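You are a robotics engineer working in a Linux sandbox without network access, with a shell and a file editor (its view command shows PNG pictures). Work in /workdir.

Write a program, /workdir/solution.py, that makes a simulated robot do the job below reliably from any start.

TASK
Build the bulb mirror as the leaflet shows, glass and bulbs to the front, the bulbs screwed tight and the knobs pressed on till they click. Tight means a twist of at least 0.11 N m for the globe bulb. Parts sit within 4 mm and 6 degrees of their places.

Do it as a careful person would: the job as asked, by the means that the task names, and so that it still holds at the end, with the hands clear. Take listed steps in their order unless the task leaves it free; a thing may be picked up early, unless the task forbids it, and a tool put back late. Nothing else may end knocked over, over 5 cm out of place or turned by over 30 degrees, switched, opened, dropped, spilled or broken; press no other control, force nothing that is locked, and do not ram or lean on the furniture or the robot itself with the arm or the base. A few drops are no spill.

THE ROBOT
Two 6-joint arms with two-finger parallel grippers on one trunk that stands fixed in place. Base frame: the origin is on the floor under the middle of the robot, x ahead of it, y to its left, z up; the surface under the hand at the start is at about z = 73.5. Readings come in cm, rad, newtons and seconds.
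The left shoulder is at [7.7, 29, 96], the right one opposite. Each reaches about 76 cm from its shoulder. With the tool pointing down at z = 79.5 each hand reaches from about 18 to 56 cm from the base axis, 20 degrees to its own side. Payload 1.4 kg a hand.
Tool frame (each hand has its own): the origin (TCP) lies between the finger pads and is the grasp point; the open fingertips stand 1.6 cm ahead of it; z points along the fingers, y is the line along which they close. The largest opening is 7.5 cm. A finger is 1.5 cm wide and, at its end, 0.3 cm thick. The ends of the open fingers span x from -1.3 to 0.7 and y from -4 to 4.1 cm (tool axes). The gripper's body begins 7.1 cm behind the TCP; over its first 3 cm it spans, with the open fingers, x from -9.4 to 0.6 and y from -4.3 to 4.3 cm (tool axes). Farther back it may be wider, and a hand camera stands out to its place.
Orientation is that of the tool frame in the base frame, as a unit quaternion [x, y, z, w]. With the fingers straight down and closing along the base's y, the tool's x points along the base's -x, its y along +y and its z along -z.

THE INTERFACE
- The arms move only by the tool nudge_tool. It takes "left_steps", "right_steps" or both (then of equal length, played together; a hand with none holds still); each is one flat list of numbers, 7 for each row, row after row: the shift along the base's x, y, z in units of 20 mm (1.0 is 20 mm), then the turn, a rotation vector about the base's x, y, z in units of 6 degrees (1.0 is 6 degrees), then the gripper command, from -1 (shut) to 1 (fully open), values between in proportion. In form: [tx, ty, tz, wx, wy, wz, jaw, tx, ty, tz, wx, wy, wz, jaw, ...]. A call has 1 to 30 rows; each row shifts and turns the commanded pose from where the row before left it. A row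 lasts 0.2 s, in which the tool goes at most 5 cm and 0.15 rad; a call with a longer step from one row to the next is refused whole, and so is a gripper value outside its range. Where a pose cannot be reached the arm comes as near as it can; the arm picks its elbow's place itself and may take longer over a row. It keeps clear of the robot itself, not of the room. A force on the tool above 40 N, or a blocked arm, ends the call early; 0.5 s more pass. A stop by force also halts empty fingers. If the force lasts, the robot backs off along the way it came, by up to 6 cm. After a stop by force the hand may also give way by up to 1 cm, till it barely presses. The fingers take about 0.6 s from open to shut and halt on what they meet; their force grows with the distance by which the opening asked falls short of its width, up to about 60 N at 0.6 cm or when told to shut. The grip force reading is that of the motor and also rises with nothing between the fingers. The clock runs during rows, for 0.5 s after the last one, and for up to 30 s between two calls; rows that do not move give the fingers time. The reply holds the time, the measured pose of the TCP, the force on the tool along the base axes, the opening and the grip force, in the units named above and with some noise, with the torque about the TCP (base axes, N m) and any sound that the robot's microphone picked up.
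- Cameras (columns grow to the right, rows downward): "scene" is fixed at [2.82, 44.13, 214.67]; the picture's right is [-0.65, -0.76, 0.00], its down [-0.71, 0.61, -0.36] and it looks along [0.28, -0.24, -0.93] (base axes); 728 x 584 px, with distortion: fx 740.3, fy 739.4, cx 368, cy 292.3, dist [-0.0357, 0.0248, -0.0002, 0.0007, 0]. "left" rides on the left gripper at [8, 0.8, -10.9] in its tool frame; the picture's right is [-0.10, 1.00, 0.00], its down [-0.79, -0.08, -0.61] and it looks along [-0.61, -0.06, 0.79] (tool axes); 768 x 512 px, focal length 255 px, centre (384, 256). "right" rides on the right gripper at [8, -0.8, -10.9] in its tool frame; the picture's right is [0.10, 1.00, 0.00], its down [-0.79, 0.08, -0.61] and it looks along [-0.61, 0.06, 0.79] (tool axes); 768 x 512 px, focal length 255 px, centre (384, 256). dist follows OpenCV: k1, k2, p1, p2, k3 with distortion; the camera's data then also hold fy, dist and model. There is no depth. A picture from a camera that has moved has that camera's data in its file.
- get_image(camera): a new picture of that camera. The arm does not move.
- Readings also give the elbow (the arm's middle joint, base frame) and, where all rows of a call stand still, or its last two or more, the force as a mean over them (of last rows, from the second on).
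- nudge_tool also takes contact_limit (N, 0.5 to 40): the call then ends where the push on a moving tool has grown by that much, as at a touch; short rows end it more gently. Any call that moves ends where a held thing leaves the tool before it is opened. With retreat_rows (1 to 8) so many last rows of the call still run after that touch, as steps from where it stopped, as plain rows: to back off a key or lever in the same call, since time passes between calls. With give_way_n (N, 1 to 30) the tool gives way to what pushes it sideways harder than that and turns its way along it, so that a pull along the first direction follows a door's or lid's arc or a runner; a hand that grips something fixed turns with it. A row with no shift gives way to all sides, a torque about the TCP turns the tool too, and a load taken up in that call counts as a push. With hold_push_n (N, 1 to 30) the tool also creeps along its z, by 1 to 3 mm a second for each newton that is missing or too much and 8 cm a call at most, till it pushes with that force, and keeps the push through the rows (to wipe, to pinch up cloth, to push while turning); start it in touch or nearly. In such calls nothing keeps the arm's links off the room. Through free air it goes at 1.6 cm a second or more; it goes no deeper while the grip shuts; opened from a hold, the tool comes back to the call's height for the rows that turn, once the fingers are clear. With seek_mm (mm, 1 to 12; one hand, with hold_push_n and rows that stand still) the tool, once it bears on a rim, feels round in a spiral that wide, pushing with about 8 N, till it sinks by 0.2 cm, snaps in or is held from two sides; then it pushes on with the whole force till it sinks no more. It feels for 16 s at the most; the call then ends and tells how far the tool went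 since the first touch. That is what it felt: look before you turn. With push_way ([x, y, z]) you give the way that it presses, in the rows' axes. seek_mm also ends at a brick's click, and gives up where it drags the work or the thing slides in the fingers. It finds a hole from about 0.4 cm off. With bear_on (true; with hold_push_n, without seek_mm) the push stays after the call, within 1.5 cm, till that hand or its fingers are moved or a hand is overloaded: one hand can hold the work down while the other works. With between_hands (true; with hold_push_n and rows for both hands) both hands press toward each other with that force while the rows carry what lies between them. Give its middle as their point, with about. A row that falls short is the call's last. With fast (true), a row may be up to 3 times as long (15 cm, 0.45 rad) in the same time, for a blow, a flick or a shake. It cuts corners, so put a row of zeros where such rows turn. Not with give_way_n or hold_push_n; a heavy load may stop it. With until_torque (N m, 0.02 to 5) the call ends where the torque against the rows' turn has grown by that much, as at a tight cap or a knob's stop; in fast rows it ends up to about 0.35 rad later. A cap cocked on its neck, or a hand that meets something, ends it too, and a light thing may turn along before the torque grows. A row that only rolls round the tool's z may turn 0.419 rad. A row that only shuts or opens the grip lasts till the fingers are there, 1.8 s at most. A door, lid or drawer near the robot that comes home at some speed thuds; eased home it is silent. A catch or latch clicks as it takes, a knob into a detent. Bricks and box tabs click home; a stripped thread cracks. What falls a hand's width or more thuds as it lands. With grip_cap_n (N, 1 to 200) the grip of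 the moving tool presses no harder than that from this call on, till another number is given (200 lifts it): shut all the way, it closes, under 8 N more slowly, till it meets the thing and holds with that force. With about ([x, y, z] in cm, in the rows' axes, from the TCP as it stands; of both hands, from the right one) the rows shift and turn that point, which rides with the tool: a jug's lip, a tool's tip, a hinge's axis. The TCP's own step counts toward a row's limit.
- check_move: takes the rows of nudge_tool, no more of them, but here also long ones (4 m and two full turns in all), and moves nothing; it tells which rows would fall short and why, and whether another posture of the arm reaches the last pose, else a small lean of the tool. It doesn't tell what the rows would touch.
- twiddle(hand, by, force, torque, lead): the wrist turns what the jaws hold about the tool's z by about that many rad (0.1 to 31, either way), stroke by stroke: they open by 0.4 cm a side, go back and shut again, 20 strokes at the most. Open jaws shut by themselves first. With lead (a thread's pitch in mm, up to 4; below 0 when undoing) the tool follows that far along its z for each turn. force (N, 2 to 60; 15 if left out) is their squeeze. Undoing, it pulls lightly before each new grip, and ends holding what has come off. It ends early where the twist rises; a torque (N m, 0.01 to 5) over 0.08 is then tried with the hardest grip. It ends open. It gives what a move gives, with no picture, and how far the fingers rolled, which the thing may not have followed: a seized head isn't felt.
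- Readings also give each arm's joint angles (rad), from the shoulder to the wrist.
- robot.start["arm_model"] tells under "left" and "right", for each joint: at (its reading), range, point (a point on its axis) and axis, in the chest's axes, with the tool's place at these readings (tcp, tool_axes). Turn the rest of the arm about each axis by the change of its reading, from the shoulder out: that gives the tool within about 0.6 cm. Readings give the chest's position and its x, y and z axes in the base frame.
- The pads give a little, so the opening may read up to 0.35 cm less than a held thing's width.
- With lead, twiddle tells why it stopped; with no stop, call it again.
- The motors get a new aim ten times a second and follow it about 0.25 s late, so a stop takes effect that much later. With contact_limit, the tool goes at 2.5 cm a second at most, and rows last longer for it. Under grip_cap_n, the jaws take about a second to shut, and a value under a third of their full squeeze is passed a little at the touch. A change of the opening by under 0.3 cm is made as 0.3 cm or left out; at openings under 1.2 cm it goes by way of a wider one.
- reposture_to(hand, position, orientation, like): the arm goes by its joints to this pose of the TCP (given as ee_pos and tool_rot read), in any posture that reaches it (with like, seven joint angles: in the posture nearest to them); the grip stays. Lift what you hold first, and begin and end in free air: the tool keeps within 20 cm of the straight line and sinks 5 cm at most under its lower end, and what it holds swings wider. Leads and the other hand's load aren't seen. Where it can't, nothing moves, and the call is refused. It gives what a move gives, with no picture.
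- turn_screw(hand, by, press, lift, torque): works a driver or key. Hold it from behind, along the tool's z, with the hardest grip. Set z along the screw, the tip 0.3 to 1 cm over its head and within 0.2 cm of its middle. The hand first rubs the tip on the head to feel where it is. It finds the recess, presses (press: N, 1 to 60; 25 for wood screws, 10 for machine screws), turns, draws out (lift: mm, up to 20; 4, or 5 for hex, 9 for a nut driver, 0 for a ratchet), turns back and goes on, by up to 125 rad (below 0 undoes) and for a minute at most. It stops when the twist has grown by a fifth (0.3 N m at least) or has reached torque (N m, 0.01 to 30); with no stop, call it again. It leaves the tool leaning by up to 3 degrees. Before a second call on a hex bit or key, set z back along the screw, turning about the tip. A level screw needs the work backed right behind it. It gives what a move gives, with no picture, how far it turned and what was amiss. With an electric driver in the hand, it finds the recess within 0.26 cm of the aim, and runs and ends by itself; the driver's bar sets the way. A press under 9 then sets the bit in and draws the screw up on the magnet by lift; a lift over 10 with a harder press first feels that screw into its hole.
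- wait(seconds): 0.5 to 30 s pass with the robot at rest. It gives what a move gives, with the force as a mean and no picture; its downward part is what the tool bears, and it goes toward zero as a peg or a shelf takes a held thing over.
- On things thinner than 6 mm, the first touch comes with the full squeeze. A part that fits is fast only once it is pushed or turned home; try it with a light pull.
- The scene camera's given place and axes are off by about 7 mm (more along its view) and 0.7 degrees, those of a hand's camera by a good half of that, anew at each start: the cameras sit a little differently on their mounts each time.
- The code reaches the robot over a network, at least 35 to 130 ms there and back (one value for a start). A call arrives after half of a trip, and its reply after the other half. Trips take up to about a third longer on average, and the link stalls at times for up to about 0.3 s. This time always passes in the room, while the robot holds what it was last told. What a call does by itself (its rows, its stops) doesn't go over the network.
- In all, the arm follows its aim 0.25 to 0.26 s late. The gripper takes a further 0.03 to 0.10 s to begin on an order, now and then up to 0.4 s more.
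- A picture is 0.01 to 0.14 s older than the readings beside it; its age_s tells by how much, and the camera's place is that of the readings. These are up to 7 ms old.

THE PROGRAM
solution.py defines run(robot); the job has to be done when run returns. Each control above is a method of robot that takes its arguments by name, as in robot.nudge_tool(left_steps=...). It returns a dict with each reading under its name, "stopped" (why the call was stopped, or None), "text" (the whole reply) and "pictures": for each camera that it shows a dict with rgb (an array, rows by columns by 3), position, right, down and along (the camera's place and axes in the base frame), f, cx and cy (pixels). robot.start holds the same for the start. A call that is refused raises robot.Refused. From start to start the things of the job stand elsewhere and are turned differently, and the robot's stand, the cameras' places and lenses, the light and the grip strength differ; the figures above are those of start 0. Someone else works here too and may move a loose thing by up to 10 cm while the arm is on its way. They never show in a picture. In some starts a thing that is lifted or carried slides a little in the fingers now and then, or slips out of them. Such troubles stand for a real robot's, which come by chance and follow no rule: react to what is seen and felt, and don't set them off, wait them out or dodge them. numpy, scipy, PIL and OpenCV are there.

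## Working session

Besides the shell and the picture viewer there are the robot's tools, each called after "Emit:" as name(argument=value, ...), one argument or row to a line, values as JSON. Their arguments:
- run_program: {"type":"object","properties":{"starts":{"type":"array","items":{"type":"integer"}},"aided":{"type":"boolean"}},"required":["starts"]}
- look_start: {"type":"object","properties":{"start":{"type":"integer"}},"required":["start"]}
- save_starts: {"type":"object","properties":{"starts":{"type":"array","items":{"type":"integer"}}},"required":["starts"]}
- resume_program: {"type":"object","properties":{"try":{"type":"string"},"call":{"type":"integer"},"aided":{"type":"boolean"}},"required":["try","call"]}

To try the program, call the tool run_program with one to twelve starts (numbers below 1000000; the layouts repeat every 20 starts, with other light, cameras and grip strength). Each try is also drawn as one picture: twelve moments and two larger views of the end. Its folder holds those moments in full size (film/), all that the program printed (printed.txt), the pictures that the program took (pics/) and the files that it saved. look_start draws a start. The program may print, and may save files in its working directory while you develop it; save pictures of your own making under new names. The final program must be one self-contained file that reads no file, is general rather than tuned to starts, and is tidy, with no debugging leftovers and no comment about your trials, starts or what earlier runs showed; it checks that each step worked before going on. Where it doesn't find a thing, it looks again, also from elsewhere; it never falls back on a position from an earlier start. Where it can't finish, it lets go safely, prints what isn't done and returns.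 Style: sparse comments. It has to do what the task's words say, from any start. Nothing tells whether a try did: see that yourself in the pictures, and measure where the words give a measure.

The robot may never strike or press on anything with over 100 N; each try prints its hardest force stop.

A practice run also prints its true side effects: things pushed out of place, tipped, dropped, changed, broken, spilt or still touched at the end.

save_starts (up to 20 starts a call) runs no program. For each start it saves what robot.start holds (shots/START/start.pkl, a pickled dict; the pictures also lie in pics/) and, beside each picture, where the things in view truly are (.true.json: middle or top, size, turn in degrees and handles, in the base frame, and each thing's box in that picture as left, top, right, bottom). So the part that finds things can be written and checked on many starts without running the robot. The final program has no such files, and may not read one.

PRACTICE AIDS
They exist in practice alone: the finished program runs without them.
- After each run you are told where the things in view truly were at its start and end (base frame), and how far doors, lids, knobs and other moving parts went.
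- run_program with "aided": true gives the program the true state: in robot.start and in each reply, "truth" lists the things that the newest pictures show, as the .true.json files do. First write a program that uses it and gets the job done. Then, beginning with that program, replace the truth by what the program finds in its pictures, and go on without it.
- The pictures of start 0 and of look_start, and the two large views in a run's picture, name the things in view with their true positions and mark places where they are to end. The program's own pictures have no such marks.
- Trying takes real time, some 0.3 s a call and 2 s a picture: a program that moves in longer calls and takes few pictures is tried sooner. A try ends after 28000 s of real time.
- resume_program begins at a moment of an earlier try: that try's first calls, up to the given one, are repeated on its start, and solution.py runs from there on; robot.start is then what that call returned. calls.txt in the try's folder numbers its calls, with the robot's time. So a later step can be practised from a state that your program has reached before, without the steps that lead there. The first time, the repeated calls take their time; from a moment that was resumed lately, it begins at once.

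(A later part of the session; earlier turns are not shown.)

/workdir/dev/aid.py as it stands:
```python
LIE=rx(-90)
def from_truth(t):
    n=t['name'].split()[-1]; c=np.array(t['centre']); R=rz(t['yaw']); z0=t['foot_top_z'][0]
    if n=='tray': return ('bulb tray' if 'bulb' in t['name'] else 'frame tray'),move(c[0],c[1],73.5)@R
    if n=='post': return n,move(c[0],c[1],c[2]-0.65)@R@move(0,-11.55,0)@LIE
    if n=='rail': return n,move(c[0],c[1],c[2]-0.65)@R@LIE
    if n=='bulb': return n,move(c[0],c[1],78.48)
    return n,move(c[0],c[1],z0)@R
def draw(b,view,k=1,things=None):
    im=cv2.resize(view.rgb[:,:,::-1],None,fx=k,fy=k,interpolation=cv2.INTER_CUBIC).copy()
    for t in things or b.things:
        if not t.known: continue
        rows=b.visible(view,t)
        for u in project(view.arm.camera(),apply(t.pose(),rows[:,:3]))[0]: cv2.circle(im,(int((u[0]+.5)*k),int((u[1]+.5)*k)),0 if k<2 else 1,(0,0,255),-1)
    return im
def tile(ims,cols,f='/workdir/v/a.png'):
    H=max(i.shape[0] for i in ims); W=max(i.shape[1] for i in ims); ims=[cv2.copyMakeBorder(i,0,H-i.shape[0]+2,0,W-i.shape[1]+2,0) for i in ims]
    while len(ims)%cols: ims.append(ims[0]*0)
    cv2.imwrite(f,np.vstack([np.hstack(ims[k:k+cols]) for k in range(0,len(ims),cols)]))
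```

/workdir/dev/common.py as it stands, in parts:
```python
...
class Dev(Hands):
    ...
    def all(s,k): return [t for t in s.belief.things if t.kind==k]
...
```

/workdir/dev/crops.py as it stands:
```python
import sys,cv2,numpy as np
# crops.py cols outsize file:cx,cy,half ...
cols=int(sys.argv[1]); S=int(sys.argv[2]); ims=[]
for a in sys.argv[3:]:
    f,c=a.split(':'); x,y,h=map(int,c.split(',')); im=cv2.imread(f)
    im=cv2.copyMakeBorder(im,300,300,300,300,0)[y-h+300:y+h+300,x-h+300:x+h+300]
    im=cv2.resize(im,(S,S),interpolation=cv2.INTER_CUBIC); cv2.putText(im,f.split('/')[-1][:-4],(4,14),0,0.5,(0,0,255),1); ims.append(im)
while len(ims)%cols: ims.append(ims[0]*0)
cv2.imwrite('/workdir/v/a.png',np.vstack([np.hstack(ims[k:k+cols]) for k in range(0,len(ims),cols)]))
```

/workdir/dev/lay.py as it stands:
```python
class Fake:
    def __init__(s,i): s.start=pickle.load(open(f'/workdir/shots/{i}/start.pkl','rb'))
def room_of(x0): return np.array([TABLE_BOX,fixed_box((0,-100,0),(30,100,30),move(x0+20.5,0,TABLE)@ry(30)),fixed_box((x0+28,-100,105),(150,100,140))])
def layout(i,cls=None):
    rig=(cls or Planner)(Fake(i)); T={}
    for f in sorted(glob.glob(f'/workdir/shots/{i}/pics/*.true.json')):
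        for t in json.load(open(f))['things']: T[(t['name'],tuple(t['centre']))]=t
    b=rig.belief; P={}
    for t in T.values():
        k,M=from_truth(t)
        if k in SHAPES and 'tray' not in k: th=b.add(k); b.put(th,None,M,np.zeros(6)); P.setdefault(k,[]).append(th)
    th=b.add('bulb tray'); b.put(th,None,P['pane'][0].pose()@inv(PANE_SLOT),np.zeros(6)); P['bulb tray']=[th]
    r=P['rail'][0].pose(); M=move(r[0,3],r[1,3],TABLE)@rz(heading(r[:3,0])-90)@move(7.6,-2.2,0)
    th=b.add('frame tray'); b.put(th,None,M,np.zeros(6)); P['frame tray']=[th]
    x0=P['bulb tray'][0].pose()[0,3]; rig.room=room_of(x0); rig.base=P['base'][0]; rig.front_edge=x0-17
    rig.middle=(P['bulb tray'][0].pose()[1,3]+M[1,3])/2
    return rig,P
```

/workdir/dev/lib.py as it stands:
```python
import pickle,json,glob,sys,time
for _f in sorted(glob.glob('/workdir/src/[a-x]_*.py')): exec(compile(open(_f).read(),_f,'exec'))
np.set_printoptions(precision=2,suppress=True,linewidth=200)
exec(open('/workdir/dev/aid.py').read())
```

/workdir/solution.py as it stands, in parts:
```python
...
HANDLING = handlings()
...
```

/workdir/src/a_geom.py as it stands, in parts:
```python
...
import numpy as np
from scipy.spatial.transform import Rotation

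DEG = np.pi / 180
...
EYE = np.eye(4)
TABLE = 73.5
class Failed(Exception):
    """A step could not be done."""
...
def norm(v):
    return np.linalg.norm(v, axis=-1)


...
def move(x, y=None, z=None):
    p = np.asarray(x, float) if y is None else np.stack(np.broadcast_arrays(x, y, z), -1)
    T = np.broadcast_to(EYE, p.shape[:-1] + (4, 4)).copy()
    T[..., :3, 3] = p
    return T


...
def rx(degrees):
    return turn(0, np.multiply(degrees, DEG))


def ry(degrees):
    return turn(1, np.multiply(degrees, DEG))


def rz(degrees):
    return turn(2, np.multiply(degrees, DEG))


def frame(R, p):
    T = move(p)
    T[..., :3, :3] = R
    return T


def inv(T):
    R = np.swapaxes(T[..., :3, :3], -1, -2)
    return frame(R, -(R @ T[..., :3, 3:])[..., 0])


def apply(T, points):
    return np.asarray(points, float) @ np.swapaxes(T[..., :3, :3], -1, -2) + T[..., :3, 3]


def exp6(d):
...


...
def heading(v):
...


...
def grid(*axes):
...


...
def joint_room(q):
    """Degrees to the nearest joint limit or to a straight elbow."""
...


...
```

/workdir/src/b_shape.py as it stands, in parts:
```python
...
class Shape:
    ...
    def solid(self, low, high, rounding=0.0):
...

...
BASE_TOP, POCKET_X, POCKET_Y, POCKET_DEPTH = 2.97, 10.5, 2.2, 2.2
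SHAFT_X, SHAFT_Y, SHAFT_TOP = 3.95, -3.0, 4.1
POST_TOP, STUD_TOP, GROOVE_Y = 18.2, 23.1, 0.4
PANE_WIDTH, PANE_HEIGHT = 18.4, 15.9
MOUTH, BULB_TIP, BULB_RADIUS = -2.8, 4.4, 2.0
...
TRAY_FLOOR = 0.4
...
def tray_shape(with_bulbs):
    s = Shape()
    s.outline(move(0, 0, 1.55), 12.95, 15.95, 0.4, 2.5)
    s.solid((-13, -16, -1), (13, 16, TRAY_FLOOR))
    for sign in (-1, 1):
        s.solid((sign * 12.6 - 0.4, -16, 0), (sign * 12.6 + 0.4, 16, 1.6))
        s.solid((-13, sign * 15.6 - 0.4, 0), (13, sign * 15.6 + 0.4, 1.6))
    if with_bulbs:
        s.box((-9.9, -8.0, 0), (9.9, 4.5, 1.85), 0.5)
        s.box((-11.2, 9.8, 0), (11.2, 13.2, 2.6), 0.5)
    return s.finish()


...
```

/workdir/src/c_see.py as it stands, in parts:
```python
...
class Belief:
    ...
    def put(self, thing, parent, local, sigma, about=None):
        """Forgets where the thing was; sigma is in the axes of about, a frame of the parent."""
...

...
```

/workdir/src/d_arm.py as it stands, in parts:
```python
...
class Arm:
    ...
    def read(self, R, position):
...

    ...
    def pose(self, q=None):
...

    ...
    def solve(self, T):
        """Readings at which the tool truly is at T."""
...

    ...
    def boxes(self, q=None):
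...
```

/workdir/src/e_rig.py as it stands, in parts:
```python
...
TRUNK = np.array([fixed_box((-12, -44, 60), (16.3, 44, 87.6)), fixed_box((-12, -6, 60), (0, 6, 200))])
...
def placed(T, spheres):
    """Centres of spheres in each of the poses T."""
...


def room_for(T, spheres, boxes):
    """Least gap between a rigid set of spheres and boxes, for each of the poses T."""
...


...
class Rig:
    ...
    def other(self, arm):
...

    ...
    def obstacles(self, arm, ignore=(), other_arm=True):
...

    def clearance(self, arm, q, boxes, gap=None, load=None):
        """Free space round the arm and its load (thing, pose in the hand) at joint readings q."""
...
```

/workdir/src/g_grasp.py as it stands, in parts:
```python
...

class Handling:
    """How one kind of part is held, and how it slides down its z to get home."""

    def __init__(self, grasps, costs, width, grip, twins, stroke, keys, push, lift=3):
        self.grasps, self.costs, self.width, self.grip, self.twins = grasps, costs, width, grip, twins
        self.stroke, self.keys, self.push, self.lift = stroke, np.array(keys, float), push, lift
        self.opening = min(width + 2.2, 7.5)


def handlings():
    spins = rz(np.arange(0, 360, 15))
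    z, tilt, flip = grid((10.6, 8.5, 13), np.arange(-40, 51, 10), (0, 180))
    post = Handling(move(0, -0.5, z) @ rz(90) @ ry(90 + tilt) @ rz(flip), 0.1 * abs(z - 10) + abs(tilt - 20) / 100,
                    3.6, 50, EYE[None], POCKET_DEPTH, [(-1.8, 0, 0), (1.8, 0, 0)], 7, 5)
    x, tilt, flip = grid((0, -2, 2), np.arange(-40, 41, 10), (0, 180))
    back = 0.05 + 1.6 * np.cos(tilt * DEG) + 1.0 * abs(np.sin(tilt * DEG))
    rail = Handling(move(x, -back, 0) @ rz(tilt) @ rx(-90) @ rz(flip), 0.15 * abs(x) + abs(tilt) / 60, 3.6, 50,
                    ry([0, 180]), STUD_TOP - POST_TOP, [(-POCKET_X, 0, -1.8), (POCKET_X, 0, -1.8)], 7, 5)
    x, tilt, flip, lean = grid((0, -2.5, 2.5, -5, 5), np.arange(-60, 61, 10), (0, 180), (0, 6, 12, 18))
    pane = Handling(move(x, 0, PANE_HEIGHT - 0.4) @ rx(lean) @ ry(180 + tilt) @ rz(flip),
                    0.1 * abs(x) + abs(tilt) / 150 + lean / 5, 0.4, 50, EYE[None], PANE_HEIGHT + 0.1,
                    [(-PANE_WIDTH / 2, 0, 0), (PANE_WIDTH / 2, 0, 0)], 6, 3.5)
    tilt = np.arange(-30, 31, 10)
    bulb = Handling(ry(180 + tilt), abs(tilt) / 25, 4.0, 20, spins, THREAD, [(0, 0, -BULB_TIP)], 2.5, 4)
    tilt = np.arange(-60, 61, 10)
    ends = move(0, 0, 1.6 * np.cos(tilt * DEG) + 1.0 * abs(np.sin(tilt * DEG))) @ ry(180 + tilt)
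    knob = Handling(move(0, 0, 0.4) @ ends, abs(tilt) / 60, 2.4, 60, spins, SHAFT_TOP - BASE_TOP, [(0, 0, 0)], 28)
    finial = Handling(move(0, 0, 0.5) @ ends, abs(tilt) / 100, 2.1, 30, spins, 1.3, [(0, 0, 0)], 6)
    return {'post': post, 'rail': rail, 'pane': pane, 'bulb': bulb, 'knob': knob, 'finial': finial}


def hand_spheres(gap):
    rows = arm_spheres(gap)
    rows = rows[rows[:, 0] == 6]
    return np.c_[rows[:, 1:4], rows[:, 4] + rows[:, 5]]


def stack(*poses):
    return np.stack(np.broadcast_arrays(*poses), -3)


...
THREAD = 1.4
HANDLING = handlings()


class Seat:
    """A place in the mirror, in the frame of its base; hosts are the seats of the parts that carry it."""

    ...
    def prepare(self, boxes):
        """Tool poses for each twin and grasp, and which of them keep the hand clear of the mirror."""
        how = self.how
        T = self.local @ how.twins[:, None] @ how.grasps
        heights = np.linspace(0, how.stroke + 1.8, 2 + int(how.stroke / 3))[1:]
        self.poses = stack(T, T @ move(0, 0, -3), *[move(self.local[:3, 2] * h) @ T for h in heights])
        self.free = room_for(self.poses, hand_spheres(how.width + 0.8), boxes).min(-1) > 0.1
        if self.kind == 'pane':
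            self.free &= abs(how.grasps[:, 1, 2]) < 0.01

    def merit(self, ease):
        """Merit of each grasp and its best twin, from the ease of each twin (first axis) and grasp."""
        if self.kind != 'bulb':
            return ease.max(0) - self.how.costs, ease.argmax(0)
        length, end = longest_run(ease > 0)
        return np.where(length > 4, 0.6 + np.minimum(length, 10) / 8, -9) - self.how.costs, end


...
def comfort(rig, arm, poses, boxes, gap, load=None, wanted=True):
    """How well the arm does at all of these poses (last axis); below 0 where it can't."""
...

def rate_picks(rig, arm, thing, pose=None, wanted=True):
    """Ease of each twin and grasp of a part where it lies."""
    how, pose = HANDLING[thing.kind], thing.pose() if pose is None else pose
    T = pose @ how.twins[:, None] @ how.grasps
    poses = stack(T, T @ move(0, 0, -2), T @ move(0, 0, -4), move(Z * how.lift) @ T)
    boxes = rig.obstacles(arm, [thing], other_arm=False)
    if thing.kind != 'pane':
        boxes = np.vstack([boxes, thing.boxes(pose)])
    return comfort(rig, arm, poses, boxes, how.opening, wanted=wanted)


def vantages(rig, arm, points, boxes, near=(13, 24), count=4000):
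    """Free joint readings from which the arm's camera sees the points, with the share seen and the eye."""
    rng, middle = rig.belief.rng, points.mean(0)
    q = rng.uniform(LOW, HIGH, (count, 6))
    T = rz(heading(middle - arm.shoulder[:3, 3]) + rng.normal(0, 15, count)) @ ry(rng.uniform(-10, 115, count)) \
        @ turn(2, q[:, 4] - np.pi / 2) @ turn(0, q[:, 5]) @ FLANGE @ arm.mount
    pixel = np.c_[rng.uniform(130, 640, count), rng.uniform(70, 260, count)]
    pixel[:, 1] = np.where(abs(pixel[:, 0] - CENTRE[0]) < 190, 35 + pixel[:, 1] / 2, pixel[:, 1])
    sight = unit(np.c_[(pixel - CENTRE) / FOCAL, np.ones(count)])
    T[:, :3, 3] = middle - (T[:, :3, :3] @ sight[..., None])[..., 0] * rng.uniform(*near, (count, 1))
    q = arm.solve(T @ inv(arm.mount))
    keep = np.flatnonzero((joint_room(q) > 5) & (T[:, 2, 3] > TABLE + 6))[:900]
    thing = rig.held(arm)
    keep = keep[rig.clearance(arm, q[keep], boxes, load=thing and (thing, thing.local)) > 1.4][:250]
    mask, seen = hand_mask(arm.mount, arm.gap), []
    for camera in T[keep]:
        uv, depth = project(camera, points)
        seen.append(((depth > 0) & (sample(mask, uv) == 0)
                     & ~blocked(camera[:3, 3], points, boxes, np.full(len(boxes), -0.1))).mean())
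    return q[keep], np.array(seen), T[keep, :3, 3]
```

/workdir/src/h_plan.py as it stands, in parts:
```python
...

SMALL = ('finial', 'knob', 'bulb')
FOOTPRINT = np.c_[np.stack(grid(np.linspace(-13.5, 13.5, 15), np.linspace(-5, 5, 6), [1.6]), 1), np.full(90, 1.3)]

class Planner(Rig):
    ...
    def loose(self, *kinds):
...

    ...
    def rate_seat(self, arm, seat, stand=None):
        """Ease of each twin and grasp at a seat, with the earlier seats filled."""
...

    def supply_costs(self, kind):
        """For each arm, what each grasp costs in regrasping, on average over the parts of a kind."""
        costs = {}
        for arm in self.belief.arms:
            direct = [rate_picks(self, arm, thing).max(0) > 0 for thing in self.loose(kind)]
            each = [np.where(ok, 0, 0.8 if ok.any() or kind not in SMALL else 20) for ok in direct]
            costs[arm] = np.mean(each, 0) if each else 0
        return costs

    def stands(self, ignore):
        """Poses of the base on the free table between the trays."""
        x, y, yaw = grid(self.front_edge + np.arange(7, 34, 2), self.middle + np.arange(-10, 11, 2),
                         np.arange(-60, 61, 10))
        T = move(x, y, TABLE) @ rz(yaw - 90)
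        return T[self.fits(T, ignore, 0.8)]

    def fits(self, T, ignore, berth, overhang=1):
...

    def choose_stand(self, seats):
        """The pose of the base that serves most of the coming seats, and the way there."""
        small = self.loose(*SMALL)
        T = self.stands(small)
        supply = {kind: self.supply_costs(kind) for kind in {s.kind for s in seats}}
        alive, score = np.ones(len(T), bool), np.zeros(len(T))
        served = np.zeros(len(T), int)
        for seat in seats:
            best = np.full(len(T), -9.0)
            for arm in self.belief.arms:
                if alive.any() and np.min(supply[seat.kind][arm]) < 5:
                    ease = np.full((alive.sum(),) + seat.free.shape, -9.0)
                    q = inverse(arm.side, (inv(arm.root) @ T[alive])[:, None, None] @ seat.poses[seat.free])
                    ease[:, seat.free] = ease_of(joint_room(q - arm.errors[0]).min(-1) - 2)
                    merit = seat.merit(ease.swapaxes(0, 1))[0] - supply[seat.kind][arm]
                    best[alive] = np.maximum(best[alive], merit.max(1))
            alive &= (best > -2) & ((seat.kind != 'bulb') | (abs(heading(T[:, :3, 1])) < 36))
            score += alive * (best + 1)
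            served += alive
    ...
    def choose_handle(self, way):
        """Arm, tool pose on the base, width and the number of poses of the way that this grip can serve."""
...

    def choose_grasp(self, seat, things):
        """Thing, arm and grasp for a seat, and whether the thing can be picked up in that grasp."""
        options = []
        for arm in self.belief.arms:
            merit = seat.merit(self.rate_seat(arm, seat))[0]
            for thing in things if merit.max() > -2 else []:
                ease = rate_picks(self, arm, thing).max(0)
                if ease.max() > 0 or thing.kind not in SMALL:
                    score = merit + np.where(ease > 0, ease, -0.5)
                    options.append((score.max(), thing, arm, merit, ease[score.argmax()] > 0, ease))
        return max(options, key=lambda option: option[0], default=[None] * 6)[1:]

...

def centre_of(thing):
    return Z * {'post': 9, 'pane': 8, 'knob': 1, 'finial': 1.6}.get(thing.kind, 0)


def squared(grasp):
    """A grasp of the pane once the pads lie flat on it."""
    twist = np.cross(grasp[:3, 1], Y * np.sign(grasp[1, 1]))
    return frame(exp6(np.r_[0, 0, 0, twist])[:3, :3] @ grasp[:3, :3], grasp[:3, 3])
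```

```bash
cd /workdir; cat > /tmp/a.py <<'E'
exec(open('/workdir/dev/lib.py').read()); exec(open('/workdir/dev/lay.py').read())
for i,k,n in ((4,'knob',1),(5,'finial',0),(10,'finial',1),(10,'knob',0),(13,'finial',0),(13,'knob',1),(16,'finial',0),(16,'knob',1),(19,'finial',1),(19,'knob',0),(14,'finial',0),(3,'knob',0),(15,'knob',0)):
    s,P=layout(i); t=P[k][n]; how=HANDLING[k]; a=s.left if k=='finial' else s.right; tray=P['frame tray' if k=='finial' else 'bulb tray'][0]
    T=t.pose()@how.twins[:,None]@how.grasps; poses=stack(T,T@move(0,0,-4)); ik=joint_room(a.solve(poses)).min(-1)>3
    out=[]
    for gap in(how.opening,how.width+1.0):
        H=hand_spheres(gap); f=lambda b: room_for(poses,H,b).min(-1)>0.1
        others=np.vstack([x.boxes() for x in s.belief.things if x.known and x not in(t,tray)])
        out.append([int((ik&m).sum()) for m in(ik,f(TRUNK),f(tray.boxes()),f(others),f(TRUNK)&f(tray.boxes()),f(tray.boxes())&f(others),f(TRUNK)&f(tray.boxes())&f(others))])
    print(i,k,t.pose()[:3,3],'in tray',apply(inv(tray.pose()),t.pose()[:3,3]),out)
E
OMP_NUM_THREADS=1 timeout 250 python /tmp/a.py; python dev/crops.py 3 480 shots/4/pics/000_scene.png:480,330,110 shots/13/pics/000_scene.png:250,380,130 shots/16/pics/000_scene.png:250,400,130
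```

```text
4 knob [ 25.1 -27.4  73.9] in tray [  2.12 -10.54   0.4 ] [[177, 108, 10, 49, 2, 3, 0], [177, 108, 66, 69, 32, 45, 20]]
5 finial [22.4 33.5 73.9] in tray [ -5.5 -13.8   0.4] [[168, 80, 13, 110, 3, 9, 0], [168, 80, 21, 115, 4, 16, 0]]
10 finial [21.5 37.5 73.9] in tray [ -5.4 -13.    0.4] [[169, 62, 41, 69, 11, 15, 0], [169, 62, 84, 95, 28, 46, 6]]
10 knob [ 21.7 -26.2  73.9] in tray [ -2.8 -13.1   0.4] [[163, 77, 28, 90, 6, 18, 0], [163, 77, 46, 93, 8, 30, 0]]
13 finial [26.5 21.8 73.9] in tray [ 10.34 -13.69   0.4 ] [[175, 115, 2, 134, 0, 2, 0], [175, 115, 9, 138, 0, 9, 0]]
13 knob [ 26.6 -37.9  73.9] in tray [  3.4 -13.7   0.4] [[176, 127, 21, 117, 3, 16, 0], [176, 127, 29, 119, 5, 25, 2]]
16 finial [21.7 38.2 73.9] in tray [ -4.16 -13.08   0.4 ] [[169, 69, 38, 100, 10, 22, 0], [169, 69, 74, 106, 24, 56, 10]]
16 knob [ 21.5 -33.6  73.9] in tray [  2.57 -13.05   0.4 ] [[172, 64, 29, 97, 5, 18, 0], [172, 64, 52, 99, 8, 33, 0]]
19 finial [22.2 32.  73.9] in tray [ 10.85 -13.27   0.4 ] [[169, 78, 0, 112, 0, 0, 0], [169, 78, 5, 120, 0, 5, 0]]
19 knob [ 21.9 -16.4  73.9] in tray [ -3.1 -13.4   0.4] [[175, 74, 26, 110, 2, 20, 0], [175, 74, 37, 113, 4, 28, 0]]
14 finial [23.9 33.1 73.9] in tray [ -4.03 -13.04   0.4 ] [[168, 92, 42, 87, 11, 25, 1], [168, 92, 82, 95, 42, 63, 26]]
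3 knob [ 23.5 -28.2  73.9] in tray [ -2.48 -12.55   0.4 ] [[169, 89, 53, 83, 13, 32, 1], [169, 89, 99, 86, 54, 62, 26]]
15 knob [ 31.5 -27.3  73.9] in tray [ -2.2 -13.8   0.4] [[176, 155, 20, 118, 7, 18, 5], [176, 155, 28, 122, 10, 25, 7]]
```

View /workdir/v/a.png

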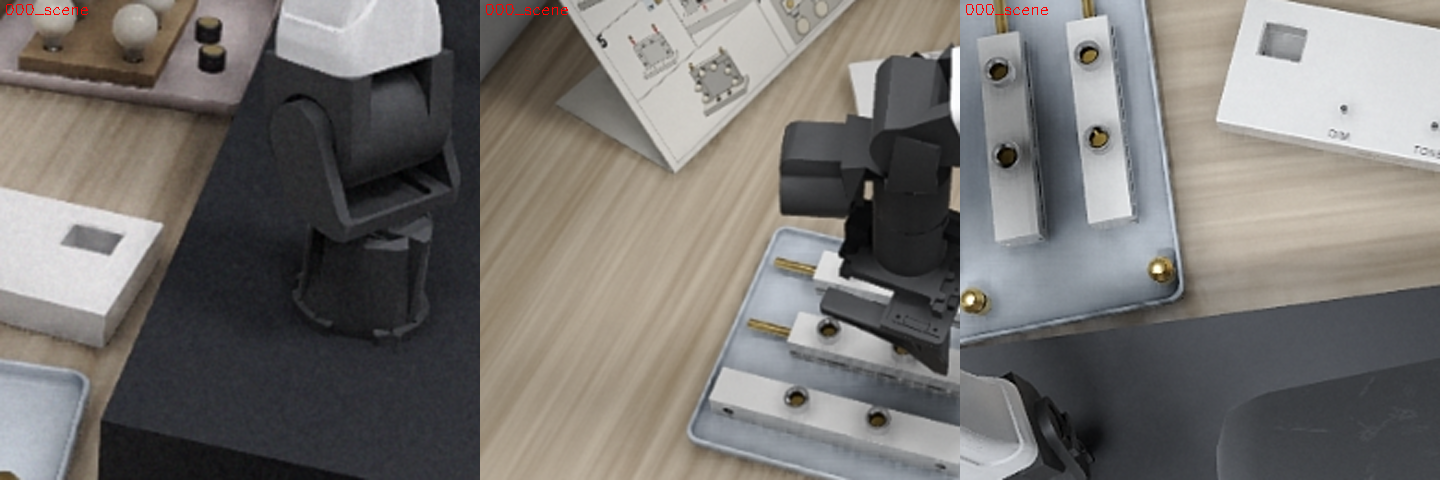

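```bash
cd /workdir; cat > dev/ed.py <<'E'
def sub(f,a,b):
    f='/workdir/'+f; s=open(f).read(); assert a in s,(f,a); open(f,'w').write(s.replace(a,b))
def span(f,a,b,new):
    f='/workdir/'+f; s=open(f).read(); i=s.index(a); j=s.index(b,i+1) if b else len(s); open(f,'w').write(s[:i]+new+s[j:])
E
python - <<'E'
exec(open('/workdir/dev/ed.py').read())
sub('src/b_shape.py',"s.solid((sign * 12.6 - 0.4, -16, 0), (sign * 12.6 + 0.4, 16, 1.6))","s.solid((sign * 12.7 - 0.3, -16, 0), (sign * 12.7 + 0.3, 16, 1.6))")
sub('src/b_shape.py',"s.solid((-13, sign * 15.6 - 0.4, 0), (13, sign * 15.6 + 0.4, 1.6))","s.solid((-13, sign * 15.7 - 0.3, 0), (13, sign * 15.7 + 0.3, 1.6))")
span('src/g_grasp.py','class Handling','def hand_spheres','''class Handling:
    """How one kind of part is held, and how it slides down its z to get home."""

    def __init__(self, grasps, costs, widths, firm, twins, stroke, keys):
        self.grasps, self.costs, self.twins, self.stroke = grasps, costs, twins, stroke
        self.widths, self.firm = np.broadcast_to(widths, len(grasps)), np.broadcast_to(firm, len(grasps))
        self.keys, self.width = np.array(keys, float), np.max(widths)


def fingertip_depth(tilt):
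    return 1.6 * np.cos(tilt * DEG) + 1.0 * abs(np.sin(tilt * DEG))


def handlings():
    spins, table = rz(np.arange(0, 360, 15)), {}
    z, side, tilt, flip = grid((8.5, 10.6, 13), (0, -90, 90), np.arange(-40, 51, 10), (0, 180))
    z, side, tilt, flip = (v[(side == 0) | (z == 10.6)] for v in (z, side, tilt, flip))
    table['post'] = Handling(move(0, 0, z) @ rz(90 + side) @ move(-0.5, 0, 0) @ ry(90 + tilt) @ rz(flip),
                             0.12 * abs(z - 10) + abs(tilt - 20) / 100, np.where(side, 3.0, 3.6), True, EYE[None],
                             POCKET_DEPTH, [(-1.8, 0, 0), (1.8, 0, 0)])
    x, tilt, flip = grid((0, -2, 2), np.arange(-40, 41, 10), (0, 180))
    table['rail'] = Handling(move(x, -fingertip_depth(tilt) + 0.4, 0) @ rz(tilt) @ rx(-90) @ rz(flip),
                             0.15 * abs(x) + abs(tilt) / 60, 3.6, True, ry([0, 180]), STUD_TOP - POST_TOP,
                             [(-POCKET_X, 0, -1.8), (POCKET_X, 0, -1.8)])
    x, tilt, flip, lean = grid((0, -2.5, 2.5, -5, 5), np.arange(-60, 61, 10), (0, 180), (0, 6, 12, 18, 24))
    table['pane'] = Handling(move(x, 0, PANE_HEIGHT - 0.4) @ rx(lean) @ ry(180 + tilt) @ rz(flip),
                             0.1 * abs(x) + abs(tilt) / 150 + lean / 8, 0.4, lean == 0, EYE[None], PANE_HEIGHT + 0.1,
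                             [(-PANE_WIDTH / 2, 0, 0), (PANE_WIDTH / 2, 0, 0)])
    tilt = np.arange(-30, 31, 10)
    table['bulb'] = Handling(ry(180 + tilt), abs(tilt) / 25, 4.0, True, spins, THREAD, [(0, 0, -BULB_TIP)])
    high, tilt = grid((0, 1), np.arange(-60, 61, 10))
    tips = move(0, 0, 0.4 + 0.85 * high + fingertip_depth(tilt)) @ ry(180 + tilt)
    table['knob'] = Handling(tips, abs(tilt) / 60 + high, 2.4, high == 0, spins, SHAFT_TOP - BASE_TOP, [(0, 0, 0)])
    table['finial'] = Handling(tips, abs(tilt) / 100 + high, 2.1, True, spins, 1.3, [(0, 0, 0)])
    return table


''')
sub('src/g_grasp.py',"HANDLING = handlings()\n","""HANDLING = handlings()
SMALL = ('finial', 'knob', 'bulb')
SPARE = {'post': 2.0, 'rail': 2.0, 'pane': 2.2, 'bulb': 1.6, 'knob': 1.0, 'finial': 1.0}
LIFT = 4
""")
sub('src/g_grasp.py',"""boxes).min(-1) > 0.1
        if self.kind == 'pane':
            self.free &= abs(how.grasps[:, 1, 2]) < 0.01
""","""boxes).min(-1) > 0.1
        self.free &= how.firm
""")
sub('src/g_grasp.py',"if self.kind != 'bulb':\n            return ease.max(0) - self.how.costs, ease.argmax(0)","if self.kind != 'bulb':\n            return ease.max(0) - self.how.costs, ease.argmax(0)")
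span('src/g_grasp.py','def rate_picks','def vantages','''def rate_picks(rig, arm, thing, pose=None, ignore=()):
    """Ease of each twin and grasp of a part where it lies."""
    how, pose = HANDLING[thing.kind], thing.pose() if pose is None else pose
    T = pose @ how.twins[:, None] @ how.grasps
    poses = stack(T, T @ move(0, 0, -2), T @ move(0, 0, -4), move(Z * LIFT) @ T)
    boxes = rig.obstacles(arm, [thing, *ignore], other_arm=False)
    if thing.kind != 'pane':
        boxes = np.vstack([boxes, thing.boxes(pose)])
    return comfort(rig, arm, poses, boxes, how.width + SPARE[thing.kind])


''')
sub('src/h_plan.py',"SMALL = ('finial', 'knob', 'bulb')\n","")
span('src/h_plan.py','    def supply_costs','    def stands','''    def supply_costs(self, thing, ignore=()):
        """For each arm, what it costs to get a part into each grasp."""
        direct = {arm: rate_picks(self, arm, thing, ignore=ignore).max(0) > 0 for arm in self.belief.arms}
        costs = {}
        for arm in self.belief.arms:
            regrasp = direct[arm if thing.kind in SMALL else self.other(arm)].any() and thing.kind != 'rail'
            costs[arm] = np.where(direct[arm], 0, 1.0 if regrasp else 20)
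        return costs

    def supplies(self, seats):
        """The supply costs for each of the coming seats, with the easiest parts used first."""
        costs, gone = [], []
        for kind, group in itertools.groupby(seats, lambda seat: seat.kind):
            parts, count = self.loose(kind), len(list(group))
            each = sorted((self.supply_costs(thing, gone) for thing in parts),
                          key=lambda cost: sum(c.mean() for c in cost.values()))
            costs += (each + [{arm: np.zeros(1) for arm in self.belief.arms}] * count)[:count]
            gone += parts
        return costs

''')
sub('src/h_plan.py',"supply = {kind: self.supply_costs(kind) for kind in {s.kind for s in seats}}","supply = dict(zip(seats, self.supplies(seats)))")
sub('src/h_plan.py',"supply[seat.kind]","supply[seat]")
span('src/h_plan.py','    def choose_grasp','def centre_of','''    def choose_part(self, seat):
        """The part and the arm for a seat, with the merit of each grasp there; None where nothing serves."""
        merits = {arm: seat.merit(self.rate_seat(arm, seat))[0] for arm in self.belief.arms}
        options = []
        for thing in self.loose(seat.kind):
            for arm, costs in self.supply_costs(thing).items():
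                options.append(((merits[arm] - costs).max(), thing, arm, merits[arm]))
        best = max(options, key=lambda option: option[0], default=[-9])
        return best[1:] if best[0] > -2 else None

    def plan_handover(self, thing, arm, merit, gives):
        """The giver's grasp, this hand's grasp and the pose in which a part changes hands."""
        how, giver, rng = HANDLING[thing.kind], self.other(arm), self.belief.rng
        theirs, ours = hand_spheres(how.width), hand_spheres(how.width + SPARE[thing.kind])
        boxes = np.vstack([self.obstacles(arm, [thing], other_arm=False), TRUNK])
        pairs = sorted(itertools.product(np.flatnonzero(gives > -5), np.flatnonzero(merit > -2)),
                       key=lambda pair: -gives[pair[0]] - merit[pair[1]])
        count, tries = 2500, 0
        for i, j in pairs:
            held = squared(how.grasps[i]) if thing.kind == 'pane' else how.grasps[i]
            coming = placed(how.grasps[j] @ move(0, 0, [0, -3]), ours)[:, :, None]
            if (norm(placed(held, theirs) - coming) - theirs[:, 3] - ours[:, 3:]).min() < 0.6:
                continue
            tilt = 14 if thing.kind == 'pane' else 60
            T = move(rng.uniform((27, -20, 86), (52, 25, 104), (count, 3))) @ rz(rng.uniform(0, 360, count)) \\
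                @ rx(rng.normal(0, tilt, count)) @ ry(rng.normal(0, tilt, count)) @ move(-centre_of(thing))
            q = [hand.solve(T[:, None] @ G @ move(0, 0, [0, -4])) for hand, G in ((giver, held), (arm, how.grasps[j]))]
            room = np.minimum(joint_room(q[0]).min(1), joint_room(q[1]).min(1))
            order = np.argsort(-np.minimum(room, 14) - 40 * T[:, 2, 2] * (thing.kind == 'pane'))
            for k in order[room[order] > 6][:60]:
                if room_for(T[k], thing.shape.probes, boxes) > 2.5 \\
                        and self.clearance(giver, q[0][k], boxes[:-2]).min() > 1.5 \\
                        and self.clearance(arm, q[1][k], boxes[:-2]).min() > 1.5 \\
                        and self.clearance(arm, q[1][k], giver.boxes(q[0][k, 0]), how.width + 2).min() > 0.8:
                    return i, j, T[k]
            tries += 1
            if tries > 60:
                break
        raise Failed(f'the {thing.kind} cannot be passed from hand to hand')

    def plan_relay(self, thing, arm, carries, merit=None, avoid=()):
        """A grasp with which to move a small part, and a free spot from which a grasp of merit can take it."""
        how, rng, count = HANDLING[thing.kind], self.belief.rng, 600
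        boxes = np.vstack([self.obstacles(arm, [thing], other_arm=False), TRUNK, *avoid])
        spots = np.c_[self.front_edge + rng.uniform(3, 34, count), self.middle + arm.side * rng.uniform(-12, 46, count),
                      np.full(count, TABLE)]
        for tray in self.loose('frame tray', 'bulb tray'):
            spots[(abs(apply(inv(tray.pose()), spots)[:, :2]) < (13, 16)).all(1), 2] += TRAY_FLOOR
        free = room_for(move(spots), np.array([[0, 0, 1.5, 1.2]]), boxes[boxes[:, 11] + boxes[:, 14] > TABLE + 1])
        spots = spots[free > 2]
        options = []
        for spot in spots[np.argsort(norm(spots - thing.pose()[:3, 3]))][::max(1, len(spots) // 14)]:
            there = rate_picks(self, arm, thing, move(spot))
            carry = carries + there.max(0)
            score = carry.max() + (0 if merit is None else (there.max(0) + merit).max())
            options.append((score - 0.04 * len(options), carry.argmax(), move(spot) @ how.twins[there[:, carry.argmax()].argmax()]))
        best = max(options, key=lambda option: option[0], default=[-9])
        if best[0] < -2:
            raise Failed(f'there is no free spot for the {thing.kind}')
        return best[1:]


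''')
E
cat > dev/plan0.py <<'E'
exec(open('/workdir/dev/lib.py').read()); exec(open('/workdir/dev/lay.py').read())
f=lambda T:'(%.0f,%.0f|%.0f)'%(*T[:2,3],heading(T[:3,1]))
for i in map(int,sys.argv[1:]):
    t0=time.time(); s,P=layout(i); out=[]
    try:
        for k,seat in enumerate(s.seats):
            how=seat.how
            for att in range(2):
                c=s.choose_part(seat) if (k or att) else None
                if c: break
                way=s.choose_stand(s.seats[k:]); out.append('STAND'+f(way[-1])+('!' if not s.fits(way[2:],[],0.1,7).all() else ''))
                for _ in range(6):
                    if len(way)<2: break
                    a,G,w,n=s.choose_handle(way); out.append('d%s%d/%d'%(a.name[0],n,len(way))); s.base.local=way[n-1]; way=way[n-1:]
            thing,arm,merit=c; tag=seat.kind[:2]+arm.name[0].upper()+'%.1f'%merit.max(); ease=rate_picks(s,arm,thing).max(0)
            if (merit+np.minimum(ease,0)).max()<max(merit.max()-1,-2):
                if thing.kind in SMALL: g,T=s.plan_relay(thing,arm,ease-how.costs,merit); tag+='+relay'
                else: a,b,T=s.plan_handover(thing,arm,merit,rate_picks(s,s.other(arm),thing).max(0)-how.costs); tag+='+hand(%.1f,%.1f)'%(how.costs[a],merit[b])
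            out.append(tag); s.belief.put(thing,s.base,seat.local,np.zeros(6)); seat.thing=thing; seat.done=True
    except Failed as e: out.append('FAIL '+str(e))
    print(i,'%.0fs'%(time.time()-t0),' '.join(out),flush=True)
E
export OMP_NUM_THREADS=1 OPENBLAS_NUM_THREADS=1; (timeout 400 python dev/plan0.py 0 1 2 3 4 5 6 7 8 9 &  timeout 400 python dev/plan0.py 10 11 12 13 14 15 16 17 18 19; wait)
```

```text
10 2s STAND(35,-2|-60) dl21/21 FAIL the post cannot be passed from hand to hand
0 3s STAND(46,18|50) dl43/48 dl6/6 poR1.7+hand(0.8,0.7) poR1.7+hand(0.8,0.7) paL1.3+hand(0.3,1.3) FAIL there is no place for the mirror from which a rail can be fitted
11 3s STAND(41,-2|-40) dl35/35 poL1.7 poL1.7 paR1.3 FAIL there is no place for the mirror from which a rail can be fitted
1 3s STAND(39,3|-40) dl57/57 poL1.6 poL1.7 paR1.3 FAIL there is no place for the mirror from which a rail can be fitted
12 3s STAND(36,-2|-50) dl25/25 poR1.1+hand(0.7,0.6) poL1.7 paR1.3 FAIL there is no place for the mirror from which a rail can be fitted
2 3s STAND(36,-2|-50) dl49/49 poR1.1+hand(0.7,0.5) poL1.7 paR1.3 FAIL there is no place for the mirror from which a rail can be fitted
3 2s STAND(28,-1|-20) dl11/11 poR1.5+hand(0.2,1.5) FAIL the post cannot be passed from hand to hand
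13 3s STAND(30,-3|0) dl44/44 poR1.6+hand(0.7,1.1) poR1.1+hand(0.7,1.1) paL1.3+hand(3.0,1.3) FAIL there is no place for the mirror from which a rail can be fitted
4 3s STAND(42,-2|-40) dr26/26 poL1.7 poL1.7 paR1.3 FAIL there is no place for the mirror from which a rail can be fitted
14 3s STAND(37,-7|-50) dr20/20 poL1.4 poL1.7 paR1.3 FAIL there is no place for the mirror from which a rail can be fitted
5 3s STAND(36,3|10) dl8/8 poL1.7 FAIL there is no place for the mirror from which a post can be fitted
15 3s STAND(39,7|20) dl45/45 poL1.7 poL1.7 paL1.3+hand(3.0,1.3) FAIL there is no place for the mirror from which a rail can be fitted
6 2s STAND(46,4|50) dr34/48 dl13/15 FAIL no hand can move the base
16 2s STAND(37,-8|-50) dr15/15 FAIL the post cannot be passed from hand to hand
7 2s STAND(47,12|50) dl34/53 dl20/20 poR1.6+hand(0.8,1.2) poR1.7+hand(0.8,1.2) paL1.3+hand(3.3,1.3) FAIL there is no place for the mirror from which a rail can be fitted
17 3s STAND(39,-2|-40) dl40/40 poL1.7 poL1.7 paR1.3 FAIL there is no place for the mirror from which a rail can be fitted
8 2s STAND(46,10|50) dl10/20 dl7/11 FAIL no hand can move the base
18 1s STAND(48,17|60) dl28/28 FAIL the post cannot be passed from hand to hand
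9 3s STAND(47,13|50) dl14/14 poR1.7+hand(0.8,1.2) poR1.7+hand(0.7,0.5) paL1.3+hand(1.1,1.3) FAIL there is no place for the mirror from which a rail can be fitted
19 3s STAND(39,1|-50) dl45/45 poL1.7 poL1.7 paR1.3 FAIL there is no place for the mirror from which a rail can be fitted
```

```bash
cd /workdir; python - <<'E'
exec(open('/workdir/dev/ed.py').read())
sub('src/g_grasp.py',"-fingertip_depth(tilt) + 0.4, 0)","-fingertip_depth(tilt) - 0.05, 0)")
sub('src/g_grasp.py',"""        self.keys, self.width = np.array(keys, float), np.max(widths)
""","""        self.keys, self.width, self.pairs = np.array(keys, float), np.max(widths), None

    def pairings(self):
        \"\"\"Which grasps (rows) leave room for a second hand to come into which others (columns).\"\"\"
        if self.pairs is None:
            first, second = hand_spheres(self.width), hand_spheres(self.width + 2)
            held = np.array([grasp if firm else squared(grasp) for grasp, firm in zip(self.grasps, self.firm)])
            held, rows = np.unique(held.round(3), axis=0, return_inverse=True)
            centres, reach = placed(held, first).reshape(-1, 3), np.tile(first[:, 3], len(held))[:, None] + second[:, 3]
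            self.pairs = np.zeros((len(self.grasps),) * 2, bool)
            for j in np.flatnonzero(self.firm):
                gaps = [cdist(centres, spot) - reach for spot in placed(self.grasps[j] @ move(0, 0, [0, -3]), second)]
                self.pairs[:, j] = (np.min(gaps, 0).reshape(len(held), -1).min(1) > 0.5)[rows.ravel()]
        return self.pairs


def squared(grasp):
    \"\"\"A grasp of the pane once the pads lie flat on it.\"\"\"
    twist = np.cross(grasp[:3, 1], Y * np.sign(grasp[1, 1]))
    return frame(exp6(np.r_[0, 0, 0, twist])[:3, :3] @ grasp[:3, :3], grasp[:3, 3])
""")
sub('src/a_geom.py',"from scipy.spatial.transform","from scipy.spatial.distance import cdist\nfrom scipy.spatial.transform")
span('src/h_plan.py','\n\ndef squared',None,'')
span('src/h_plan.py',"        direct = {arm: rate_picks","        return costs",'''        how, costs = HANDLING[thing.kind], {}
        direct = {arm: rate_picks(self, arm, thing, ignore=ignore).max(0) > 0 for arm in self.belief.arms}
        for arm in self.belief.arms:
            if thing.kind in SMALL or thing.kind == 'rail':
                regrasp = 1.0 if direct[arm].any() and thing.kind != 'rail' else 20
            else:
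                possible = how.pairings() & direct[self.other(arm)][:, None]
                regrasp = np.where(possible, 1 + 0.2 * how.costs[:, None], 20).min(0)
            costs[arm] = np.where(direct[arm], 0, regrasp)
''')
span('src/h_plan.py',"        theirs, ours = hand_spheres","            tilt = 14",'''        boxes = np.vstack([self.obstacles(arm, [thing], other_arm=False), TRUNK])
        pairs = np.argwhere(how.pairings() & (gives > -6)[:, None] & (merit > -2))
        count = 2500
        for i, j in pairs[np.argsort(-gives[pairs[:, 0]] - merit[pairs[:, 1]])][:80]:
            held = how.grasps[i] if how.firm[i] else squared(how.grasps[i])
''')
sub('src/h_plan.py',"""            tries += 1
            if tries > 60:
                break
""","")
E
export OMP_NUM_THREADS=1 OPENBLAS_NUM_THREADS=1; (timeout 400 python dev/plan0.py 0 1 2 3 4 5 6 7 8 9 &  timeout 400 python dev/plan0.py 10 11 12 13 14 15 16 17 18 19; wait) | sort -n
```

```text
0 7s STAND(46,10|30) dl31/41 dl11/11 poR1.5+hand(0.8,1.2) poR1.7+hand(0.8,1.2) paL1.2+hand(0.3,1.2) raL1.4 fiL1.3 fiL1.6 knL1.0 knL1.0 buL0.6 buR0.4 buR1.5 buR1.3 buR1.9 buR1.9
1 8s STAND(41,9|20) dl35/35 poL1.7 poL1.7 paL1.3+hand(0.3,1.3) raL1.0 fiL1.4 fiL1.6 knL1.0 knL1.0+relay STAND(45,9|10) dr7/7 buL0.6 buR0.5 buR1.3 buL1.5 buR1.9 buR1.9
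2 6s STAND(46,14|30) dl20/20 poL1.7 poL1.7 paL1.2+hand(1.1,1.2) raL1.2 fiL1.4 fiL1.6 knL1.0 knR1.0 buL0.7 buR1.1 buR1.5 buR1.5 buR1.9 buR1.9
3 4s STAND(38,11|30) dl24/24 poL1.7 poL1.7 paL1.3+hand(1.4,1.3) raL0.7 FAIL there is no place for the mirror from which a finial can be fitted
4 8s STAND(42,8|20) dl42/42 poL1.7 poL1.7 paL1.3+hand(0.3,1.3) raL1.1 fiL1.4 fiL1.6 knL1.0 knL1.0+relay STAND(46,8|10) dr7/7 buR0.8 buR0.7 buR1.3 buR1.3 buR1.9 buR1.9
5 4s STAND(44,7|20) dr14/14 poL1.7 FAIL there is no place for the mirror from which a post can be fitted
6 3s STAND(48,-6|60) dr37/51 dl15/15 poR1.7+hand(0.8,1.2) poR1.7+hand(0.8,1.5) FAIL there is no place for the mirror from which a pane can be fitted
7 4s STAND(47,8|30) dr34/46 dl13/13 poR1.7+hand(0.8,1.2) poR1.7+hand(0.8,1.2) paL0.9+hand(3.3,0.9) raL1.4 fiL1.3 fiL1.6 knL1.0 knL1.0 buR0.7 buR0.7 buR1.5 buR1.3 buR1.9 buR1.9
8 3s STAND(48,-2|10) dl7/7 poL1.7 poR1.7+hand(0.8,1.2) FAIL there is no place for the mirror from which a pane can be fitted
9 7s STAND(37,5|10) dl16/16 poR1.7+hand(0.8,1.5) poR1.6+hand(0.7,1.1) paL1.3+hand(1.1,1.3) raL1.0 fiL1.5 fiL1.6 knL0.8 knR1.0 STAND(49,17|30) dl19/19 buR0.8 buR0.7 buR1.9 buR1.9 buR1.9 buR1.9
10 11s STAND(41,-6|-10) dr39/39 poL1.7 poL1.7 paR0.7 raL1.5 fiR1.6 fiL1.5 knL1.0 knL1.0+relay buR0.6 STAND(47,10|0) dl24/24 buR0.9 buR1.7 buR1.3 buR1.9 buR1.9
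11 8s STAND(41,8|20) dl57/57 poL1.7 poL1.7 paL1.3+hand(0.3,1.3) raL1.0 fiL1.4 fiL1.6 knL1.0 knL1.0+relay STAND(45,8|10) dr7/7 buL0.6 buL0.8 buR1.3 buR1.2 buR1.9 buR1.9
12 7s STAND(46,16|30) dl52/54 dl3/3 poL1.7 poL1.7 paL1.2+hand(1.1,1.2) raL1.4 fiL1.4 fiL1.6 knL1.0 knL1.0+relay buL0.7 buR1.1 buR1.5 buR1.5 buR1.9 buR1.9
13 4s STAND(44,9|20) dl37/37 poL1.7 FAIL there is no place for the mirror from which a post can be fitted
14 6s STAND(37,3|10) dl12/12 poL1.7 FAIL there is no place for the mirror from which a post can be fitted
15 5s STAND(45,13|30) dl42/42 poL1.7 poL1.7 paL1.3+hand(3.0,1.3) raL1.1 fiL1.4 fiL1.6 knL1.0 knR1.0 buR0.7 buR1.1 buR1.3 buR1.5 buR1.9 buR1.9
16 9s STAND(43,8|20) dl15/15 poL1.7 poL1.7 paL1.3+hand(1.4,1.3) raL1.2 fiL1.4 fiL1.6 knL1.0 knR1.0+relay STAND(45,8|10) dl5/5 buR0.4 buR0.6 buR1.3 buR1.2 buR1.9 buR1.9
17 8s STAND(39,-4|-10) dl29/29 poL1.7 poL1.7 paR1.1 raL1.5 fiR1.6 fiL1.5 knL1.0 knL1.0+relay buR0.2 STAND(47,14|0) dl27/27 buR0.9 buR1.5 buR1.5 buR1.9 buR1.9
18 2s STAND(44,9|30) dl18/18 poR1.7+hand(0.8,1.2) poR1.7+hand(0.7,0.6) paL1.3+hand(3.3,1.3) FAIL the rail cannot be passed from hand to hand
19 9s STAND(41,9|20) dl20/20 poL1.7 poL1.7 paL1.3+hand(0.3,1.3) raL1.2 fiL1.4 fiL1.6 knL1.0+relay knL1.0+relay STAND(43,9|10) dl5/5 buL0.3 buR0.5 buR1.3 buL1.3 buR1.9 buR1.9
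```

```bash
cd /workdir; cat > /tmp/a.py <<'E'
exec(open('/workdir/dev/lib.py').read()); exec(open('/workdir/dev/lay.py').read())
px, pt, pf, pl = grid((0, -2.5, 2.5, -5, 5), np.arange(-60, 61, 10), (0, 180), (0, 6, 12, 18,24))
s,P=layout(14); s.base.local=move(37,3,TABLE)@rz(-80)
for t in P['post']: print([ (a.name,np.unique(c.round(1))) for a,c in s.supply_costs(t).items()], t.pose()[:3,3])
t,a,m=s.choose_part(s.seats[0]); s.belief.put(t,s.base,s.seats[0].local,np.zeros(6)); s.seats[0].thing=t; s.seats[0].done=True
for t in s.loose('post'): print([ (a.name,np.unique(c.round(1))) for a,c in s.supply_costs(t).items()], t.pose()[:3,3])
print([(a.name,(s.rate_seat(a,s.seats[1])>0).sum()) for a in s.belief.arms],len(s.stands([])))
for i in(6,8):
    s,P=layout(i); e=rate_picks(s,s.right,P['pane'][0])[0]; print(i,['%g/%d/%d/%d'%(px[k],pt[k],pf[k],pl[k]) for k in np.flatnonzero(e>0)])
    c=s.supply_costs(P['pane'][0])[s.left]; print(['%g/%d/%d'%(px[k],pt[k],pf[k]) for k in np.flatnonzero((c<5)&s.seats[2].free[0])])
s,P=layout(3)
for t in P['finial']: print(t.pose()[:3,3],[(rate_picks(s,a,t,ignore=P['post']+P['rail'])>0).sum() for a in s.belief.arms])
E
OMP_NUM_THREADS=1 timeout 250 python /tmp/a.py
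```

```text
[('left', array([ 0., 20.])), ('right', array([ 1.1, 20. ]))] [28.15 28.7  75.35]
[('left', array([20.])), ('right', array([20.]))] [27.95 21.   75.35]
[('left', array([20.])), ('right', array([20.]))] [27.95 21.   75.35]
[('left', np.int64(23)), ('right', np.int64(14))] 968
6 ['0/-50/0/24', '0/-40/0/24', '0/-30/0/24', '0/-30/180/24', '0/-20/0/24', '0/-20/180/24', '0/-10/0/24', '0/-10/180/24', '0/0/0/24', '0/0/180/24', '0/10/0/24', '0/10/180/24', '0/20/180/24', '0/30/180/24', '-2.5/-50/0/24', '-2.5/-40/0/24', '-2.5/-30/0/24', '-2.5/-30/180/24', '-2.5/-20/0/24', '-2.5/-20/180/24', '-2.5/-10/0/24', '-2.5/-10/180/24', '-2.5/0/0/24', '-2.5/0/180/24', '-2.5/10/0/24', '-2.5/10/180/24', '-2.5/20/0/24', '-2.5/20/180/24', '-2.5/30/180/24', '-2.5/40/180/24', '2.5/-60/0/24', '2.5/-50/0/24', '2.5/-40/0/24', '2.5/-40/180/24', '2.5/-30/0/24', '2.5/-30/180/24', '2.5/-20/0/24', '2.5/-20/180/24', '2.5/-10/0/24', '2.5/-10/180/24', '2.5/0/0/24', '2.5/0/180/24', '2.5/10/180/24', '2.5/20/180/24', '2.5/30/180/24', '-5/-40/0/24', '-5/-30/0/24', '-5/-20/0/24', '-5/-20/180/24', '-5/-10/0/24', '-5/-10/180/24', '-5/0/0/24', '-5/0/180/24', '-5/10/0/24', '-5/10/180/24', '-5/20/0/24', '-5/20/180/24', '-5/30/180/24', '-5/40/180/24', '5/-60/0/24', '5/-50/0/24', '5/-50/180/24', '5/-40/0/18', '5/-40/0/24', '5/-40/180/24', '5/-30/0/24', '5/-30/180/24', '5/-20/0/24', '5/-20/180/24', '5/-10/0/24', '5/-10/180/24', '5/0/0/24', '5/0/180/24', '5/10/180/24', '5/20/180/24']
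['5/30/180']
8 ['0/-40/0/24', '0/-30/0/24', '0/-20/0/24', '0/-20/180/24', '0/-10/0/24', '0/-10/180/24', '0/0/0/24', '0/0/180/24', '0/10/0/24', '0/10/180/24', '0/20/0/24', '0/20/180/24', '0/30/180/24', '0/40/180/24', '-2.5/-40/0/24', '-2.5/-30/0/24', '-2.5/-20/0/24', '-2.5/-10/0/24', '-2.5/-10/180/24', '-2.5/0/0/24', '-2.5/0/180/24', '-2.5/10/0/24', '-2.5/10/180/24', '-2.5/20/0/24', '-2.5/20/180/24', '-2.5/30/0/24', '-2.5/30/180/24', '-2.5/40/180/24', '-2.5/50/180/24', '2.5/-50/0/24', '2.5/-40/0/24', '2.5/-30/0/24', '2.5/-30/180/24', '2.5/-20/0/24', '2.5/-20/180/24', '2.5/-10/0/24', '2.5/-10/180/24', '2.5/0/0/24', '2.5/0/180/24', '2.5/10/0/24', '2.5/10/180/24', '2.5/20/0/24', '2.5/20/180/24', '2.5/30/180/24', '2.5/40/180/24', '-5/-30/0/24', '-5/-20/0/24', '-5/-10/0/24', '-5/-10/180/24', '-5/0/0/24', '-5/0/180/24', '-5/10/0/24', '-5/10/180/24', '-5/20/0/24', '-5/20/180/24', '-5/30/0/24', '-5/30/180/24', '-5/40/0/24', '-5/40/180/24', '-5/50/180/24', '5/-50/0/24', '5/-40/0/24', '5/-30/0/24', '5/-30/180/24', '5/-20/0/24', '5/-20/180/24', '5/-10/0/24', '5/-10/180/24', '5/0/0/24', '5/0/180/24', '5/10/0/24', '5/10/180/24', '5/20/180/24', '5/30/180/24']
[]
[28.5 19.5 73.5] [np.int64(191), np.int64(41)]
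[40.7 19.4 73.5] [np.int64(233), np.int64(16)]
```

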